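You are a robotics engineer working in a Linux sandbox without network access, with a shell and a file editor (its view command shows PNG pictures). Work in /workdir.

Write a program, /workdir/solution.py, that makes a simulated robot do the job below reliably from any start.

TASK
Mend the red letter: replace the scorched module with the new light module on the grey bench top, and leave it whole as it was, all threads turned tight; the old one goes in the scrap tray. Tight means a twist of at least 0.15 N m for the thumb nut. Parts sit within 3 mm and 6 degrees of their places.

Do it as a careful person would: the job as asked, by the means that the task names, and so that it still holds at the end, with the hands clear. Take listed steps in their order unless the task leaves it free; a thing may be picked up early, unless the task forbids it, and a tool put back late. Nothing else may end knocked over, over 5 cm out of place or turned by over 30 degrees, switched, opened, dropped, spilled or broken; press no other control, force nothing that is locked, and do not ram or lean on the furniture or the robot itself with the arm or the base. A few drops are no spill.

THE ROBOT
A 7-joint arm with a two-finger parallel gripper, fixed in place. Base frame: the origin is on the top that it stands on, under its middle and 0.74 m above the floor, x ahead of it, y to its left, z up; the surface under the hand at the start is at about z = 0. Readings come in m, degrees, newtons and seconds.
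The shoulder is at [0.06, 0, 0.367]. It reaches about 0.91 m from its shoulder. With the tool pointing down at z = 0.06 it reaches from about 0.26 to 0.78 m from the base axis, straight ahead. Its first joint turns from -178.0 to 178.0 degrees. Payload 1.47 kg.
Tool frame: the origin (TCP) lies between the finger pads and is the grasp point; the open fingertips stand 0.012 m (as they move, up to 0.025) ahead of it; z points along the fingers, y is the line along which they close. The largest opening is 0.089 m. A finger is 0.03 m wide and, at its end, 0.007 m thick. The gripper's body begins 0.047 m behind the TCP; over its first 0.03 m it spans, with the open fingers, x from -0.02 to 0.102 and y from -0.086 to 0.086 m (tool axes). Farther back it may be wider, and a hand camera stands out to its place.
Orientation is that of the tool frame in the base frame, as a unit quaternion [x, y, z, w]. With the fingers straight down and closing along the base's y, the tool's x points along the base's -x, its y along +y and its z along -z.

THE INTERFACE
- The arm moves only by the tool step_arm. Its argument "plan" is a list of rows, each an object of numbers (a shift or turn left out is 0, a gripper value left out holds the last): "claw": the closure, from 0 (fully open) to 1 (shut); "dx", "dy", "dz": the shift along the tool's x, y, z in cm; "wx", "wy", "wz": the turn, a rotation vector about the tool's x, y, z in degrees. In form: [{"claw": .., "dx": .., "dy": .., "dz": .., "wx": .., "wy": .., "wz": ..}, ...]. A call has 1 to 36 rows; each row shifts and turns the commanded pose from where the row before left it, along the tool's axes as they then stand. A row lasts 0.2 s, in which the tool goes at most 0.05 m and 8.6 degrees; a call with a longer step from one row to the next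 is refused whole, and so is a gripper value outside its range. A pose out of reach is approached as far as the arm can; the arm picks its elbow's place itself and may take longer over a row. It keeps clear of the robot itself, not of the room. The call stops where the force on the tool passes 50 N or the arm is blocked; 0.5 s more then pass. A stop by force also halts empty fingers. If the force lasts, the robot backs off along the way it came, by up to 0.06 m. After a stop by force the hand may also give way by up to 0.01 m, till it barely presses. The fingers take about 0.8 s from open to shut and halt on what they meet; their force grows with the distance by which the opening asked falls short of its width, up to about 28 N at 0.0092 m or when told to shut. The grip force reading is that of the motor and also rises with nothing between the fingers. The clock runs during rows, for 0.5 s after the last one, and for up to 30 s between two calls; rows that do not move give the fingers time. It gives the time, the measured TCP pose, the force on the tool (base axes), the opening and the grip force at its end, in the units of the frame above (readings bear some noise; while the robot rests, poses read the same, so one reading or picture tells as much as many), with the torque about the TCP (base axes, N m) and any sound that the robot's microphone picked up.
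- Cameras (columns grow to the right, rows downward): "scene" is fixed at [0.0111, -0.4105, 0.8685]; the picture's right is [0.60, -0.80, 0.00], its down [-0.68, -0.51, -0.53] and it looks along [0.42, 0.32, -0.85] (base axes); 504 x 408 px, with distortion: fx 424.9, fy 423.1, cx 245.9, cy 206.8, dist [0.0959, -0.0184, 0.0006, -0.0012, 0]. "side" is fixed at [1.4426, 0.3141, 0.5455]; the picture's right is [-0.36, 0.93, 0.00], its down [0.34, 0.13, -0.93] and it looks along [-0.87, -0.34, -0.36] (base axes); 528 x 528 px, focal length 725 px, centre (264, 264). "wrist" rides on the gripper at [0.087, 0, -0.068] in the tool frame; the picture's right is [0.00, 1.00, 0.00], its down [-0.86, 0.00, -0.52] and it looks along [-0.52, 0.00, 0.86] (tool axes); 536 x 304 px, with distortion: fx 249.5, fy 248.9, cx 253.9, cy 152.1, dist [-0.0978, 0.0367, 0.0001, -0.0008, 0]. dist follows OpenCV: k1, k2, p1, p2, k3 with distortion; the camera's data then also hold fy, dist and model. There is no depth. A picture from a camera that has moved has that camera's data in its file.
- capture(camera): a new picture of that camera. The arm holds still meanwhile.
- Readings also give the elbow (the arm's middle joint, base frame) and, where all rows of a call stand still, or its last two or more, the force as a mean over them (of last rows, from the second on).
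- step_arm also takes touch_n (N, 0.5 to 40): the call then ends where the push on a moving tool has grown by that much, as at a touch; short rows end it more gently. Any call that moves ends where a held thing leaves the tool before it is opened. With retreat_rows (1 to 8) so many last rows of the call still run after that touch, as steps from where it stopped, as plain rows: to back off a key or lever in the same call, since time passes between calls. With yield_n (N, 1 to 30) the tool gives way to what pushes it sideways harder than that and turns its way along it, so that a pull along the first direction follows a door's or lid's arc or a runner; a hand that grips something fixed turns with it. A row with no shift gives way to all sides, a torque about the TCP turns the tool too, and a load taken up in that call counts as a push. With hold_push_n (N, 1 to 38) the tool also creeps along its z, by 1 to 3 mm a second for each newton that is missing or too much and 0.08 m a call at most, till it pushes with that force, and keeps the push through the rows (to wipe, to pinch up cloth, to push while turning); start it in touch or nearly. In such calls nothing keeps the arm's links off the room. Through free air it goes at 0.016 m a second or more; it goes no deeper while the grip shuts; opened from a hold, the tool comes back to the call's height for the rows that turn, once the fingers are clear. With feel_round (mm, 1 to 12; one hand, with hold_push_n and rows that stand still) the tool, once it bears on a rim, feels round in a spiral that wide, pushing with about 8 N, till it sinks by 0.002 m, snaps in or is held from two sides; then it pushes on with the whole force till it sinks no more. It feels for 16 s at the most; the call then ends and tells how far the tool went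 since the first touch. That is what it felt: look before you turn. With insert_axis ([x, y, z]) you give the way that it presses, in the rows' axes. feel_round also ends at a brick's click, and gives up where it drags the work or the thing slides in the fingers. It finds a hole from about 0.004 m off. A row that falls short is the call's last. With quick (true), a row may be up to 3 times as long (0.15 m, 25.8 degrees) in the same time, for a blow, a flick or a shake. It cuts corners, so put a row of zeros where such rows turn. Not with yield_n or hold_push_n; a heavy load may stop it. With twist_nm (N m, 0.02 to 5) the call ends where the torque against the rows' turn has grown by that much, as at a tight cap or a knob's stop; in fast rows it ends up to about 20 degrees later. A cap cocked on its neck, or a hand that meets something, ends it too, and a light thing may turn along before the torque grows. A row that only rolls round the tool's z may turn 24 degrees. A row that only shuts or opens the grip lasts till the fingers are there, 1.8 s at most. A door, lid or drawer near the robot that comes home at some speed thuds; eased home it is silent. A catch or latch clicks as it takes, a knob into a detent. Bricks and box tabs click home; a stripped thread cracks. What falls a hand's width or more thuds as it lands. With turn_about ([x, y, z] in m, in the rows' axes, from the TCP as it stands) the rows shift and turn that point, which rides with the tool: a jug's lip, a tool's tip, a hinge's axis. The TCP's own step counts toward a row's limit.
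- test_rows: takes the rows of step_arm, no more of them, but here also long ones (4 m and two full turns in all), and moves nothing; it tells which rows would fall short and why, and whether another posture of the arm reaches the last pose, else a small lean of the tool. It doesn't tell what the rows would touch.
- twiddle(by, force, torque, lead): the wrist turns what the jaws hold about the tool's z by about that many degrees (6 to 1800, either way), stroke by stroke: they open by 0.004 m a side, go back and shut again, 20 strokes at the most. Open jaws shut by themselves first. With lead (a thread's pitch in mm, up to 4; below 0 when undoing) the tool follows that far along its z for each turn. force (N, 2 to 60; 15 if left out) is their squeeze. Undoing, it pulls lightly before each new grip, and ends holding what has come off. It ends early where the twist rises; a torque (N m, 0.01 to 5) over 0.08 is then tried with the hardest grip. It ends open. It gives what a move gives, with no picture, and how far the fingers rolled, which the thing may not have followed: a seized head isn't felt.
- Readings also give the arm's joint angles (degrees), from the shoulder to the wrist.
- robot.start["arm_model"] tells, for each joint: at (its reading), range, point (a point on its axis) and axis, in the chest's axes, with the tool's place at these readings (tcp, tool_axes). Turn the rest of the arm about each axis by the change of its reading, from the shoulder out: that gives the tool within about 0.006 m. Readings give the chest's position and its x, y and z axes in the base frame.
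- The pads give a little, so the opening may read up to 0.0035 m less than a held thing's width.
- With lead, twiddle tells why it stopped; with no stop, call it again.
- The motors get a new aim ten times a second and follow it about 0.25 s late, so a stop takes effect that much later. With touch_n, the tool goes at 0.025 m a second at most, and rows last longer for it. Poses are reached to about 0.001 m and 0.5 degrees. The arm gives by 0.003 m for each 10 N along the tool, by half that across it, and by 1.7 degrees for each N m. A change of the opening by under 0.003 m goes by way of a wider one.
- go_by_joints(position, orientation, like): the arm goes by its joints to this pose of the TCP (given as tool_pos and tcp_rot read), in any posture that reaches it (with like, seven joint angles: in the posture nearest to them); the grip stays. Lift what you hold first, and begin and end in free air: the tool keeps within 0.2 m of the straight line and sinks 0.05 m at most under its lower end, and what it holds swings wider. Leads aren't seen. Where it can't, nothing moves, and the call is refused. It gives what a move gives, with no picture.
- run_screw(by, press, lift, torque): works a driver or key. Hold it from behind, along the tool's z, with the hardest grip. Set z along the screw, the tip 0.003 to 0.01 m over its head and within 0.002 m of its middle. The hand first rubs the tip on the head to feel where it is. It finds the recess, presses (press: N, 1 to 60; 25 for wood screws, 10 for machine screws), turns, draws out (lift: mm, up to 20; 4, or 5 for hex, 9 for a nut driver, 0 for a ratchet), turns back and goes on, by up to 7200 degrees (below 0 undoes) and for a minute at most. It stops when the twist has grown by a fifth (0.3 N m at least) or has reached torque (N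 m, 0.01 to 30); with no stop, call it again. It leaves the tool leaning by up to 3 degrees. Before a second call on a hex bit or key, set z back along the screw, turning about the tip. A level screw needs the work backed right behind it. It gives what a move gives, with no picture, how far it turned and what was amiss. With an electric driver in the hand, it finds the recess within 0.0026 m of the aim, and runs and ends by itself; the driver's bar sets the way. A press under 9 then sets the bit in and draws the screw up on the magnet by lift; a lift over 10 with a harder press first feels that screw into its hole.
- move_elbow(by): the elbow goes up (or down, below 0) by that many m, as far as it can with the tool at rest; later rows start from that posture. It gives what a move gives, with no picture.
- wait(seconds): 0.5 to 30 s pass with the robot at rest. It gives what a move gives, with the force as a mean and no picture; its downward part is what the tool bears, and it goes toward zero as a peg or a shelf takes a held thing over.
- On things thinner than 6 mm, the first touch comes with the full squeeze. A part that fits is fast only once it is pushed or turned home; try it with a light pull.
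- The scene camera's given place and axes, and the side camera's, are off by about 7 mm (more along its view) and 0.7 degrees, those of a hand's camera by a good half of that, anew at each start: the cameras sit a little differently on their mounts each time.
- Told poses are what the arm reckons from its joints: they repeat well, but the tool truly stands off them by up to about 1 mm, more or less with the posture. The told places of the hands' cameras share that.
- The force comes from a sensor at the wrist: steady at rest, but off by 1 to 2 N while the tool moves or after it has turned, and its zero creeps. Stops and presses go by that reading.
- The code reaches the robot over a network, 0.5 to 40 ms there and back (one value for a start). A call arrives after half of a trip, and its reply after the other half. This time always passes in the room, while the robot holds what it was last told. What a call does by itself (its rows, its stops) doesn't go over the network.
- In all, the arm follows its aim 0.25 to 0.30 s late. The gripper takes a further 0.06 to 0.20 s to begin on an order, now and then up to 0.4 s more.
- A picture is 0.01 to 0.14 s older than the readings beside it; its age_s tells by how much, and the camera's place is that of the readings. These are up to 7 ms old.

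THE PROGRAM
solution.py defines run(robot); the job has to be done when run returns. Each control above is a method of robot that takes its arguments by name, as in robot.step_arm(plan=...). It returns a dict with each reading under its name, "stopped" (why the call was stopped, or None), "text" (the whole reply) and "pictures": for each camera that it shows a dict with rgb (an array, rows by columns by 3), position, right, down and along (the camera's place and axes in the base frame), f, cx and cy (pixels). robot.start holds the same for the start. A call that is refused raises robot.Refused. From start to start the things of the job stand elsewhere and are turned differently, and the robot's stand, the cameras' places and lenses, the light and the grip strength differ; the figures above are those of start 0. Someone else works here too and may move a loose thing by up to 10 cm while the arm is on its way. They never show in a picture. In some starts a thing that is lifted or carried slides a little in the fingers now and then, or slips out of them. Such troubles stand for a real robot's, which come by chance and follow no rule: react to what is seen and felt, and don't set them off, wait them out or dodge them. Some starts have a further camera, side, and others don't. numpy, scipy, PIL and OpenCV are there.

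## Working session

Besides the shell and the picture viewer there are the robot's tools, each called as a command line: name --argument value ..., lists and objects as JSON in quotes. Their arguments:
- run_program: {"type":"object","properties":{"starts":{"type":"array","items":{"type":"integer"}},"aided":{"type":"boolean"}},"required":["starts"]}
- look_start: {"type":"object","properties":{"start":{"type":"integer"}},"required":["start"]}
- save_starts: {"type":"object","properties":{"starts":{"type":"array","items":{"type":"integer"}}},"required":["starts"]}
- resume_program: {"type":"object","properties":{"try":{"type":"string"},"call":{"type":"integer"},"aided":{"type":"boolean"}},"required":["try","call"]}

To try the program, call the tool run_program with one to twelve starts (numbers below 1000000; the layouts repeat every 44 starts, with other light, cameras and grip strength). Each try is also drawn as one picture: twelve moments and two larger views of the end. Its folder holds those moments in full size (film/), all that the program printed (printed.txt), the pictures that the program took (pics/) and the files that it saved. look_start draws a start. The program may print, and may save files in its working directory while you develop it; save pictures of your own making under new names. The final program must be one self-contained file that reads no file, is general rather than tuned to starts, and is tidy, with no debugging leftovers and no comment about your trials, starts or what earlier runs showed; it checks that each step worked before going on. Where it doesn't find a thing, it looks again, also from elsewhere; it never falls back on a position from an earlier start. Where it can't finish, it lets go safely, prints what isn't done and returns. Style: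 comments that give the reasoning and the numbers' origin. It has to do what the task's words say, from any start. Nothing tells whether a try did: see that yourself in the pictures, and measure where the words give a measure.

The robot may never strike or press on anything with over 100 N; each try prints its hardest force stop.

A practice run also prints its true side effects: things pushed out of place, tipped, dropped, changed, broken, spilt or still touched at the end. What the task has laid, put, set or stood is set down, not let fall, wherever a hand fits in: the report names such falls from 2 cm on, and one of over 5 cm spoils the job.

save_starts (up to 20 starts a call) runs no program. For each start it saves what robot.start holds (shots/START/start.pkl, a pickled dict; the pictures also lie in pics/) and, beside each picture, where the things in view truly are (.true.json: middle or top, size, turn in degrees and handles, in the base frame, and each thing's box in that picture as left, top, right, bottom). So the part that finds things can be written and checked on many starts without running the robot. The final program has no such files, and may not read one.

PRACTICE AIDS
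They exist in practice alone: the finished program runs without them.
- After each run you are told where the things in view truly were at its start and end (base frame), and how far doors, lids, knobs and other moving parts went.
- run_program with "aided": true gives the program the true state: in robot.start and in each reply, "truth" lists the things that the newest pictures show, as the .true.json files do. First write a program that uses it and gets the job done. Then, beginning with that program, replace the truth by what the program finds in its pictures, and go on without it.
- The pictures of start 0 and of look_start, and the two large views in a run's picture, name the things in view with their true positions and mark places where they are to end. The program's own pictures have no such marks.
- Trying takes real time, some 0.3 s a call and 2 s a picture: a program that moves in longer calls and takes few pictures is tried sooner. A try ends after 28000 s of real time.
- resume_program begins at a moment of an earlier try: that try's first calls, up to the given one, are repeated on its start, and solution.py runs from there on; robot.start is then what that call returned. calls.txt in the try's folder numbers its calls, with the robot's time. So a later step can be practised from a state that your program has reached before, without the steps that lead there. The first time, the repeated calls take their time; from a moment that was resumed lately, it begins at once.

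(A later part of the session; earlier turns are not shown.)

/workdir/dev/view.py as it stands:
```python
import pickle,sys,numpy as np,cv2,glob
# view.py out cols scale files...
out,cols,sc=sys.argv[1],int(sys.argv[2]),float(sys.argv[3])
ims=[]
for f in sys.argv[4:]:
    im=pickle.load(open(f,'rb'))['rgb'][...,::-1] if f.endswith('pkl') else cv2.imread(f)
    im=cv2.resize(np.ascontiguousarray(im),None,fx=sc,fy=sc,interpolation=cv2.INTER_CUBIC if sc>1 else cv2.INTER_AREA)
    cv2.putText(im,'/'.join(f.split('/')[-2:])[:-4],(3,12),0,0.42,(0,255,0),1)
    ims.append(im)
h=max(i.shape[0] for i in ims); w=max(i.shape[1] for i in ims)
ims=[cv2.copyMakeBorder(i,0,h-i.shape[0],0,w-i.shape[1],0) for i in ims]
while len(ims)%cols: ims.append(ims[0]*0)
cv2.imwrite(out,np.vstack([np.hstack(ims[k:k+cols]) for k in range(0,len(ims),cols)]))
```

run_program --starts '[18,14]' --aided true

```text
start 18: the program ran to its end; ended at 226 s after 123 calls; force stops 0; side effects: none; picture: runs/009_start18/film.png
truly, at the start (base frame, m): light module middle [0.425, -0.049, 0.008], turned 5.0 degrees; letter shell middle [0.306, -0.315, 0.03], turned -180.0 degrees; thumb nut middle [0.354, -0.397, 0.057], turned 180.0 degrees; thumb nut middle [0.252, -0.241, 0.057], turned 180.0 degrees; scrap tray top [0.589, -0.162, 0.004], turned 146.0 degrees; letter plaque middle [0.308, -0.315, 0.03], turned -180.0 degrees; leaflet middle [0.253, -0.567, 0.133], turned -177.0 degrees; scrap tray middle [0.589, -0.162, 0.013], turned 146.0 degrees
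truly, at the end (base frame, m): light module middle [0.351, -0.351, 0.021], turned -90.0 degrees; light module middle [0.425, -0.049, 0.008], turned 5.0 degrees; light module middle [0.347, -0.239, 0.021], turned -180.0 degrees; light module middle [0.292, -0.239, 0.021], turned -180.0 degrees; reflector plate middle [0.55, -0.361, 0.042], turned -180.0 degrees; letter shell middle [0.551, -0.36, 0.02], turned -180.0 degrees; thumb nut middle [0.241, -0.394, 0.017], turned -49.0 degrees; thumb nut middle [0.239, -0.334, 0.017], turned -49.0 degrees; scorched module middle [0.351, -0.295, 0.021], turned -90.0 degrees; scrap tray top [0.589, -0.162, 0.004], turned 146.0 degrees; letter plaque middle [0.305, -0.313, 0.03], turned -180.0 degrees; leaflet middle [0.253, -0.567, 0.133], turned -177.0 degrees; scrap tray middle [0.589, -0.162, 0.013], turned 146.0 degrees

start 14: the program ran to its end; ended at 220 s after 123 calls; force stops 0; side effects: none; picture: runs/009_start14/film.png
truly, at the start (base frame, m): light module middle [0.055, -0.315, 0.008], turned -174.0 degrees; letter shell middle [0.306, -0.315, 0.03], turned 180.0 degrees; thumb nut middle [0.354, -0.397, 0.057], turned 180.0 degrees; thumb nut middle [0.252, -0.241, 0.057], turned 180.0 degrees; scrap tray top [0.578, -0.348, 0.004], turned 152.0 degrees; leaflet middle [0.405, -0.558, 0.133], turned 179.0 degrees; letter plaque middle [0.307, -0.315, 0.03], turned 180.0 degrees; scrap tray middle [0.578, -0.348, 0.013], turned 152.0 degrees
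truly, at the end (base frame, m): light module middle [0.353, -0.352, 0.021], turned -90.0 degrees; light module middle [0.055, -0.315, 0.008], turned -174.0 degrees; light module middle [0.348, -0.24, 0.021], turned -180.0 degrees; light module middle [0.293, -0.24, 0.021], turned -180.0 degrees; reflector plate middle [0.418, -0.05, 0.042], turned 180.0 degrees; letter shell middle [0.42, -0.05, 0.02], turned -180.0 degrees; thumb nut middle [0.241, -0.394, 0.017], turned -57.0 degrees; thumb nut middle [0.24, -0.335, 0.017], turned -74.0 degrees; scorched module middle [0.353, -0.296, 0.021], turned -90.0 degrees; scrap tray top [0.578, -0.348, 0.004], turned 152.0 degrees; letter plaque middle [0.306, -0.314, 0.03], turned -180.0 degrees; leaflet middle [0.405, -0.558, 0.133], turned 179.0 degrees; scrap tray middle [0.578, -0.348, 0.013], turned 152.0 degrees
```

```bash
cd /workdir; D=$(ls -d runs/*start18 | tail -1);  cat $D/log.txt | tr -s ' ' | sed 's/, /,/g; s/the force on the tool changed.*//; s/move \[[^]]*\]/m/; s/ T \[[^]]*\]//' | grep -v 'leaflet\|scrap' | cut -c1-170
```

```text
0 T0 1797987123.2058794
1 m t 1.3 p [ 0.3524 -0.3896 0.3603] F [-0.4,0.4,0.4] gap 0.0888 0.0 
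1 goj [ 0.354 -0.315 0.3 ] [-46.9995 -5.5636 0. 127.7863 0.0034 57.7672 -46.9972] 4.942223456445133e-06
3 goj t 5.4 p [ 0.3541 -0.3143 0.3001] F [0.0,-0.8,-0.7] gap 0.0888 0.0 
7 m t 9.8 p [ 0.3551 -0.3971 0.1195] F [0.1,-0.1,-0.2] gap 0.0341 0.1 
8 m t 10.7 p [ 0.3544 -0.3977 0.0777] F [0.2,-0.5,-0.1] gap 0.0341 0.1 
26 strokes t 20.2 p [ 0.3543 -0.397 0.0789] F [0.2,0.1,-0.3] gap 0.0295 0.0 
43 strokes t 29.8 p [ 0.3536 -0.397 0.0809] F [0.1,-0.3,-0.2] gap 0.0295 0.0 
59 strokes t 40.0 p [ 0.3536 -0.3976 0.0824] F [0.1,-0.4,0.0] gap 0.03 0.1 
75 strokes t 49.3 p [ 0.3532 -0.3978 0.0842] F [-0.1,-0.1,0.0] gap 0.0307 0.1 
91 strokes t 59.4 p [ 0.3539 -0.3976 0.0854] F [0.0,-0.2,-0.1] gap 0.0295 0.0 
108 strokes t 66.9 p [ 0.3537 -0.3973 0.0868] F [0.1,-0.8,-0.9] gap 0.0228 27.9 
109 T thumb nut [0.353,-0.397,0.064] [0.023,0.023,0.014] -77.0 0 [0.057,0.071]
109 T thumb nut [0.251,-0.241,0.057] [0.023,0.023,0.014] 180.0 0 [0.05,0.064]
112 m t 69.0 p [ 0.3545 -0.3967 0.0931] F [0.4,0.3,-0.1] gap 0.0228 27.8 
114 m t 70.5 p [ 0.3553 -0.3973 0.1244] F [0.4,0.6,-0.1] gap 0.0228 28.0 
114 T thumb nut [0.355,-0.397,0.101] [0.023,0.023,0.014] -77.0 0 [0.094,0.108]
114 T thumb nut [0.251,-0.241,0.057] [0.023,0.023,0.014] 180.0 0 [0.05,0.064]
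116 m t 71.9 p [ 0.242 -0.3945 0.1152] F [0.8,0.3,0.3] gap 0.0228 28.1 
118 m t 73.0 p [ 0.2419 -0.3951 0.0448] F [0.1,0.5,-0.2] gap 0.0228 28.3 
122 m t 74.4 p [ 0.2426 -0.3951 0.0399] F [0.4,0.2,0.9] gap 0.0228 27.8 {'stopped': "stopped in row 5: 
124 grip 0.55 t 75.4 p [ 0.2418 -0.3954 0.0396] F [0.15,0.04,0.47] gap 0.0401 0.0 
125 m t 76.5 p [ 0.2407 -0.3946 0.1196] F [0.0,-0.4,0.2] gap 0.0401 0.1 
126 T thumb nut [0.242,-0.395,0.017] [0.023,0.023,0.014] -50.0 0 [0.01,0.024]
126 T thumb nut [0.251,-0.241,0.057] [0.023,0.023,0.014] 180.0 0 [0.05,0.064]
128 m t 79.8 p [ 0.2408 -0.3944 0.1192] F [0.2,-0.4,-0.3] gap 0.0401 0.0 
132 m t 84.1 p [ 0.2505 -0.2403 0.1197] F [0.0,0.1,0.0] gap 0.0341 0.1 
133 m t 85.0 p [ 0.2497 -0.2405 0.0779] F [0.2,0.2,0.8] gap 0.0341 0.1 
153 strokes t 94.6 p [ 0.2492 -0.2401 0.0789] F [-0.3,0.4,0.3] gap 0.03 0.1 
172 strokes t 104.5 p [ 0.2496 -0.2401 0.0809] F [0.6,0.9,0.6] gap 0.03 0.0 
188 strokes t 114.2 p [ 0.25 -0.2407 0.0825] F [0.2,0.3,0.6] gap 0.0305 0.1 
202 strokes t 123.1 p [ 0.2496 -0.2393 0.0831] F [0.0,0.8,0.6] gap 0.03 0.1 
219 strokes t 132.6 p [ 0.25 -0.24 0.0847] F [0.1,0.5,0.4] gap 0.0307 0.1 
236 strokes t 140.0 p [ 0.2496 -0.2399 0.0868] F [-0.9,-0.5,0.0] gap 0.0228 28.1 
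237 T thumb nut [0.241,-0.394,0.017] [0.023,0.023,0.014] -49.0 0 [0.01,0.024]
237 T thumb nut [0.25,-0.239,0.063] [0.023,0.023,0.014] -76.0 0 [0.056,0.071]
239 m t 141.3 p [ 0.2495 -0.2405 0.093 ] F [-0.3,0.1,-0.2] gap 0.0228 28.0 
241 m t 142.5 p [ 0.2498 -0.2411 0.1233] F [0.1,0.3,-0.6] gap 0.0228 28.2 
241 T thumb nut [0.241,-0.394,0.017] [0.023,0.023,0.014] -49.0 0 [0.01,0.024]
241 T thumb nut [0.25,-0.241,0.1] [0.023,0.023,0.014] -76.0 1 [0.093,0.107]
243 m t 143.9 p [ 0.2397 -0.3354 0.1141] F [0.1,0.4,-0.7] gap 0.0228 28.1 
244 m t 144.8 p [ 0.2397 -0.3355 0.0452] F [0.0,0.8,-0.2] gap 0.0228 27.7 
246 m t 146.1 p [ 0.2395 -0.3352 0.0405] F [0.0,-0.4,0.3] gap 0.0228 27.1 {'stopped': "stopped in row 4: 
248 grip 0.55 t 147.2 p [ 0.2395 -0.3352 0.0404] F [0.04,-0.26,0.25] gap 0.0401 0.0 
249 m t 148.2 p [ 0.2395 -0.3357 0.1204] F [0.5,-0.3,0.2] gap 0.0401 0.0 
250 T thumb nut [0.241,-0.394,0.017] [0.023,0.023,0.014] -49.0 0 [0.01,0.024]
250 T thumb nut [0.24,-0.334,0.017] [0.023,0.023,0.014] -49.0 0 [0.01,0.024]
251 m t 150.7 p [ 0.2395 -0.3351 0.1196] F [0.4,-0.4,-0.2] gap 0.0401 0.1 
253 m t 152.9 p [ 0.305 -0.3147 0.1804] F [0.1,-0.4,-0.2] gap 0.0888 0.1 
255 m t 155.2 p [ 0.3049 -0.3152 0.1804] F [-0.1,-0.3,-0.1] gap 0.0888 0.0 
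257 m t 156.6 p [ 0.3525 -0.3548 0.1098] F [0.1,-0.6,-0.2] gap 0.0888 0.1 
259 m t 158.3 p [ 0.3047 -0.2546 0.1106] F [-0.1,-0.4,-0.1] gap 0.0888 0.2 
261 m t 160.2 p [ 0.3246 -0.2957 0.1807] F [0.3,-0.4,0.0] gap 0.0888 0.1 
262 T light module [0.425,-0.049,0.008] [0.036,0.018,0.016] 5.0 0 [0.0,0.017]
262 T letter shell [0.303,-0.313,0.03] [0.152,0.204,0.04] -180.0 0 [0.01,0.05]
262 T thumb nut [0.241,-0.394,0.017] [0.023,0.023,0.014] -49.0 0 [0.01,0.024]
262 T thumb nut [0.24,-0.334,0.017] [0.023,0.023,0.014] -49.0 0 [0.01,0.024]
262 T letter plaque [0.305,-0.313,0.03] [0.205,0.25,0.059] -180.0 0 [0.0,0.059]
263 m t 161.3 p [ 0.3508 -0.2898 0.1009] F [0.1,-0.2,0.0] gap 0.0761 0.0 
263 m t 162.5 p [ 0.3507 -0.2892 0.0428] F [0.2,-0.3,0.3] gap 0.0761 0.0 
267 grip 1.00 t 164.3 p [ 0.3506 -0.2892 0.0425] F [0.43,-0.18,0.65] gap 0.0559 27.8 
272 m t 167.5 p [ 0.3507 -0.2891 0.1052] F [0.3,0.2,-1.0] gap 0.0559 27.3 
273 hang t 168.5 p [ 0.3509 -0.2895 0.1053] F [0.03,0.22,-1.13] gap 0.0559 27.3 
274 T light module [0.425,-0.049,0.008] [0.036,0.018,0.016] 5.0 0 [0.0,0.017]
274 T reflector plate [0.303,-0.313,0.026] [0.14,0.192,0.004] -180.0 0 [0.024,0.028]
274 T letter shell [0.303,-0.314,0.093] [0.152,0.204,0.04] -180.0 0 [0.073,0.113]
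274 T thumb nut [0.241,-0.394,0.017] [0.023,0.023,0.014] -49.0 0 [0.01,0.024]
274 T thumb nut [0.24,-0.334,0.017] [0.023,0.023,0.014] -49.0 0 [0.01,0.024]
274 T letter plaque [0.305,-0.313,0.03] [0.205,0.25,0.059] -180.0 0 [0.0,0.059]
276 m t 170.6 p [ 0.5972 -0.3357 0.1051] F [0.0,0.0,-1.5] gap 0.0559 27.3 
277 m t 171.5 p [ 0.5994 -0.3362 0.0512] F [0.2,0.4,-0.9] gap 0.0559 27.9 
279 m t 173.8 p [ 0.5984 -0.3357 0.0324] F [-0.3,-0.4,-0.3] gap 0.0559 27.9 {'stopped': "stopped in row 9: 
280 T letter shell [0.55,-0.36,0.02] [0.152,0.204,0.04] -180.0 0 [0.0,0.04]
281 grip 0.10 t 175.0 p [ 0.5983 -0.336 0.0325] F [-0.1,-0.21,0.13] gap 0.0804 0.0 
281 m t 176.5 p [ 0.5981 -0.3373 0.1802] F [0.1,-0.1,0.1] gap 0.0804 0.1 
284 m t 179.2 p [ 0.3021 -0.3132 0.1792] F [0.0,-0.5,-0.1] gap 0.0804 0.1 
285 m t 181.8 p [ 0.3028 -0.3126 0.1796] F [0.2,-0.4,0.1] gap 0.0888 0.0 
287 m t 184.1 p [ 0.3029 -0.3126 0.1792] F [0.1,-0.1,-0.5] gap 0.0888 0.1 
289 m t 185.3 p [ 0.3514 -0.3526 0.1088] F [-0.2,-0.5,0.4] gap 0.0888 0.0 
290 m t 187.1 p [ 0.303 -0.2528 0.1102] F [-0.2,-0.1,0.0] gap 0.0888 0.0 
292 m t 188.8 p [ 0.3227 -0.2923 0.1798] F [0.0,-0.3,-0.1] gap 0.0888 0.0 
293 T light module [0.352,-0.351,0.021] [0.036,0.018,0.016] -90.0 0 [0.013,0.03]
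293 T light module [0.425,-0.049,0.008] [0.036,0.018,0.016] 5.0 0 [0.0,0.017]
293 T light module [0.347,-0.239,0.021] [0.036,0.018,0.016] -180.0 0 [0.013,0.03]
293 T light module [0.292,-0.239,0.021] [0.036,0.018,0.016] -180.0 0 [0.013,0.03]
293 T reflector plate [0.303,-0.313,0.026] [0.14,0.192,0.004] -180.0 0 [0.024,0.028]
293 T letter shell [0.551,-0.36,0.02] [0.152,0.204,0.04] -180.0 0 [0.0,0.04]
293 T thumb nut [0.241,-0.394,0.017] [0.023,0.023,0.014] -49.0 0 [0.01,0.024]
293 T thumb nut [0.24,-0.334,0.017] [0.023,0.023,0.014] -49.0 0 [0.01,0.024]
293 T scorched module [0.351,-0.295,0.021] [0.036,0.018,0.016] -90.0 0 [0.013,0.03]
293 T letter plaque [0.305,-0.313,0.03] [0.205,0.25,0.059] -180.0 0 [0.0,0.059]
295 m t 190.8 p [ 0.351 -0.2899 0.1006] F [0.0,-0.3,-0.1] gap 0.0667 0.1 
296 m t 191.9 p [ 0.3505 -0.2898 0.0558] F [0.0,-0.2,-0.2] gap 0.0667 0.0 
296 m t 193.1 p [ 0.3511 -0.2908 0.046 ] F [0.2,0.0,0.2] gap 0.0667 0.1 
301 grip 1.00 t 194.9 p [ 0.3511 -0.2906 0.0461] F [0.07,0.52,1.63] gap 0.0439 27.6 
305 m t 198.7 p [ 0.3506 -0.2899 0.1046] F [-0.4,-0.5,-0.3] gap 0.0439 27.3 
306 hang t 199.7 p [ 0.3506 -0.2898 0.1051] F [-0.24,-0.25,-0.53] gap 0.0439 27.8 
307 T light module [0.351,-0.351,0.021] [0.036,0.018,0.016] -90.0 0 [0.013,0.03]
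307 T light module [0.425,-0.049,0.008] [0.036,0.018,0.016] 5.0 0 [0.0,0.017]
307 T light module [0.347,-0.239,0.021] [0.036,0.018,0.016] -180.0 0 [0.013,0.03]
307 T light module [0.292,-0.239,0.021] [0.036,0.018,0.016] -180.0 0 [0.013,0.03]
307 T reflector plate [0.303,-0.313,0.085] [0.14,0.192,0.004] -180.0 0 [0.083,0.087]
307 T letter shell [0.551,-0.36,0.02] [0.152,0.204,0.04] -180.0 0 [0.0,0.04]
307 T thumb nut [0.241,-0.394,0.017] [0.023,0.023,0.014] -49.0 0 [0.01,0.024]
307 T thumb nut [0.239,-0.334,0.017] [0.023,0.023,0.014] -49.0 0 [0.01,0.024]
307 T scorched module [0.351,-0.295,0.021] [0.036,0.018,0.016] -90.0 0 [0.013,0.03]
307 T letter plaque [0.305,-0.313,0.03] [0.205,0.25,0.059] -180.0 0 [0.0,0.059]
309 m t 201.7 p [ 0.5971 -0.3368 0.1046] F [-0.3,-0.7,-0.6] gap 0.0439 27.5 
312 m t 203.3 p [ 0.5979 -0.3378 0.0758] F [-0.1,-0.2,-0.5] gap 0.0439 27.7 
313 m t 205.1 p [ 0.5983 -0.3379 0.0643] F [0.3,0.0,0.4] gap 0.0439 27.9 {'stopped': "stopped in row 6: 
316 grip 0.20 t 207.0 p [ 0.5976 -0.3372 0.0643] F [0.04,-0.06,0.29] gap 0.0708 0.1 
317 m t 208.1 p [ 0.5971 -0.3357 0.1796] F [0.0,0.3,-0.3] gap 0.0708 0.1 
318 T light module [0.351,-0.351,0.021] [0.036,0.018,0.016] -90.0 0 [0.013,0.03]
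318 T light module [0.425,-0.049,0.008] [0.036,0.018,0.016] 5.0 0 [0.0,0.017]
318 T light module [0.347,-0.239,0.021] [0.036,0.018,0.016] -180.0 0 [0.013,0.03]
318 T light module [0.292,-0.239,0.021] [0.036,0.018,0.016] -180.0 0 [0.013,0.03]
318 T reflector plate [0.55,-0.361,0.042] [0.14,0.192,0.004] -180.0 0 [0.04,0.044]
318 T letter shell [0.551,-0.36,0.02] [0.152,0.204,0.04] -180.0 0 [0.0,0.04]
318 T thumb nut [0.241,-0.394,0.017] [0.023,0.023,0.014] -49.0 0 [0.01,0.024]
318 T thumb nut [0.239,-0.334,0.017] [0.023,0.023,0.014] -49.0 0 [0.01,0.024]
318 T scorched module [0.351,-0.295,0.021] [0.036,0.018,0.016] -90.0 0 [0.013,0.03]
318 T letter plaque [0.305,-0.313,0.03] [0.205,0.25,0.059] -180.0 0 [0.0,0.059]
319 m t 210.7 p [ 0.3025 -0.3124 0.1793] F [-0.3,0.1,-0.6] gap 0.0708 0.1 
322 m t 213.2 p [ 0.303 -0.3122 0.1792] F [0.0,0.2,0.3] gap 0.0888 0.0 
324 m t 215.6 p [ 0.3028 -0.3124 0.1797] F [0.0,-0.1,-0.1] gap 0.0888 0.1 
325 m t 216.7 p [ 0.351 -0.3527 0.1093] F [0.3,-0.3,0.0] gap 0.0888 0.0 
327 m t 218.5 p [ 0.3014 -0.2521 0.1097] F [0.1,0.0,-0.2] gap 0.0888 0.0 
329 m t 220.3 p [ 0.3226 -0.2925 0.1799] F [0.1,0.2,-0.2] gap 0.0888 0.1 
330 T light module [0.351,-0.351,0.021] [0.036,0.018,0.016] -90.0 0 [0.013,0.03]
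330 T light module [0.425,-0.049,0.008] [0.036,0.018,0.016] 5.0 0 [0.0,0.017]
330 T light module [0.347,-0.239,0.021] [0.036,0.018,0.016] -180.0 0 [0.013,0.03]
330 T light module [0.292,-0.239,0.021] [0.036,0.018,0.016] -180.0 0 [0.013,0.03]
330 T reflector plate [0.55,-0.361,0.042] [0.14,0.192,0.004] -180.0 0 [0.04,0.044]
330 T letter shell [0.551,-0.36,0.02] [0.152,0.204,0.04] -180.0 0 [0.0,0.04]
330 T thumb nut [0.241,-0.394,0.017] [0.023,0.023,0.014] -49.0 0 [0.01,0.024]
330 T thumb nut [0.239,-0.334,0.017] [0.023,0.023,0.014] -49.0 0 [0.01,0.024]
330 T scorched module [0.351,-0.295,0.021] [0.036,0.018,0.016] -90.0 0 [0.013,0.03]
330 T letter plaque [0.305,-0.313,0.03] [0.205,0.25,0.059] -180.0 0 [0.0,0.059]
332 m t 221.5 p [ 0.3507 -0.3123 0.0898] F [0.6,0.5,0.1] gap 0.0888 0.0 
335 m t 224.4 p [ 0.3224 -0.2382 0.0897] F [-0.1,0.1,0.2] gap 0.0888 0.1 
336 m t 225.6 p [ 0.3022 -0.3127 0.1799] F [0.1,-0.1,-0.2] gap 0.0888 0.1 
```

```bash
cd /workdir; python3 dev/view.py dev/m.png 3 1.2 runs/009_start18/s_{up0,left1,nonut1,nonut2,shell_grip,shell_carried,plate1,plate2,plate_grip,plate_left,mods1,mods2}.pkl;  python3 dev/view.py dev/m2.png 1 2.5 runs/009_start18/s_mods_close{0,1}.pkl
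```

```text
(no output)
```

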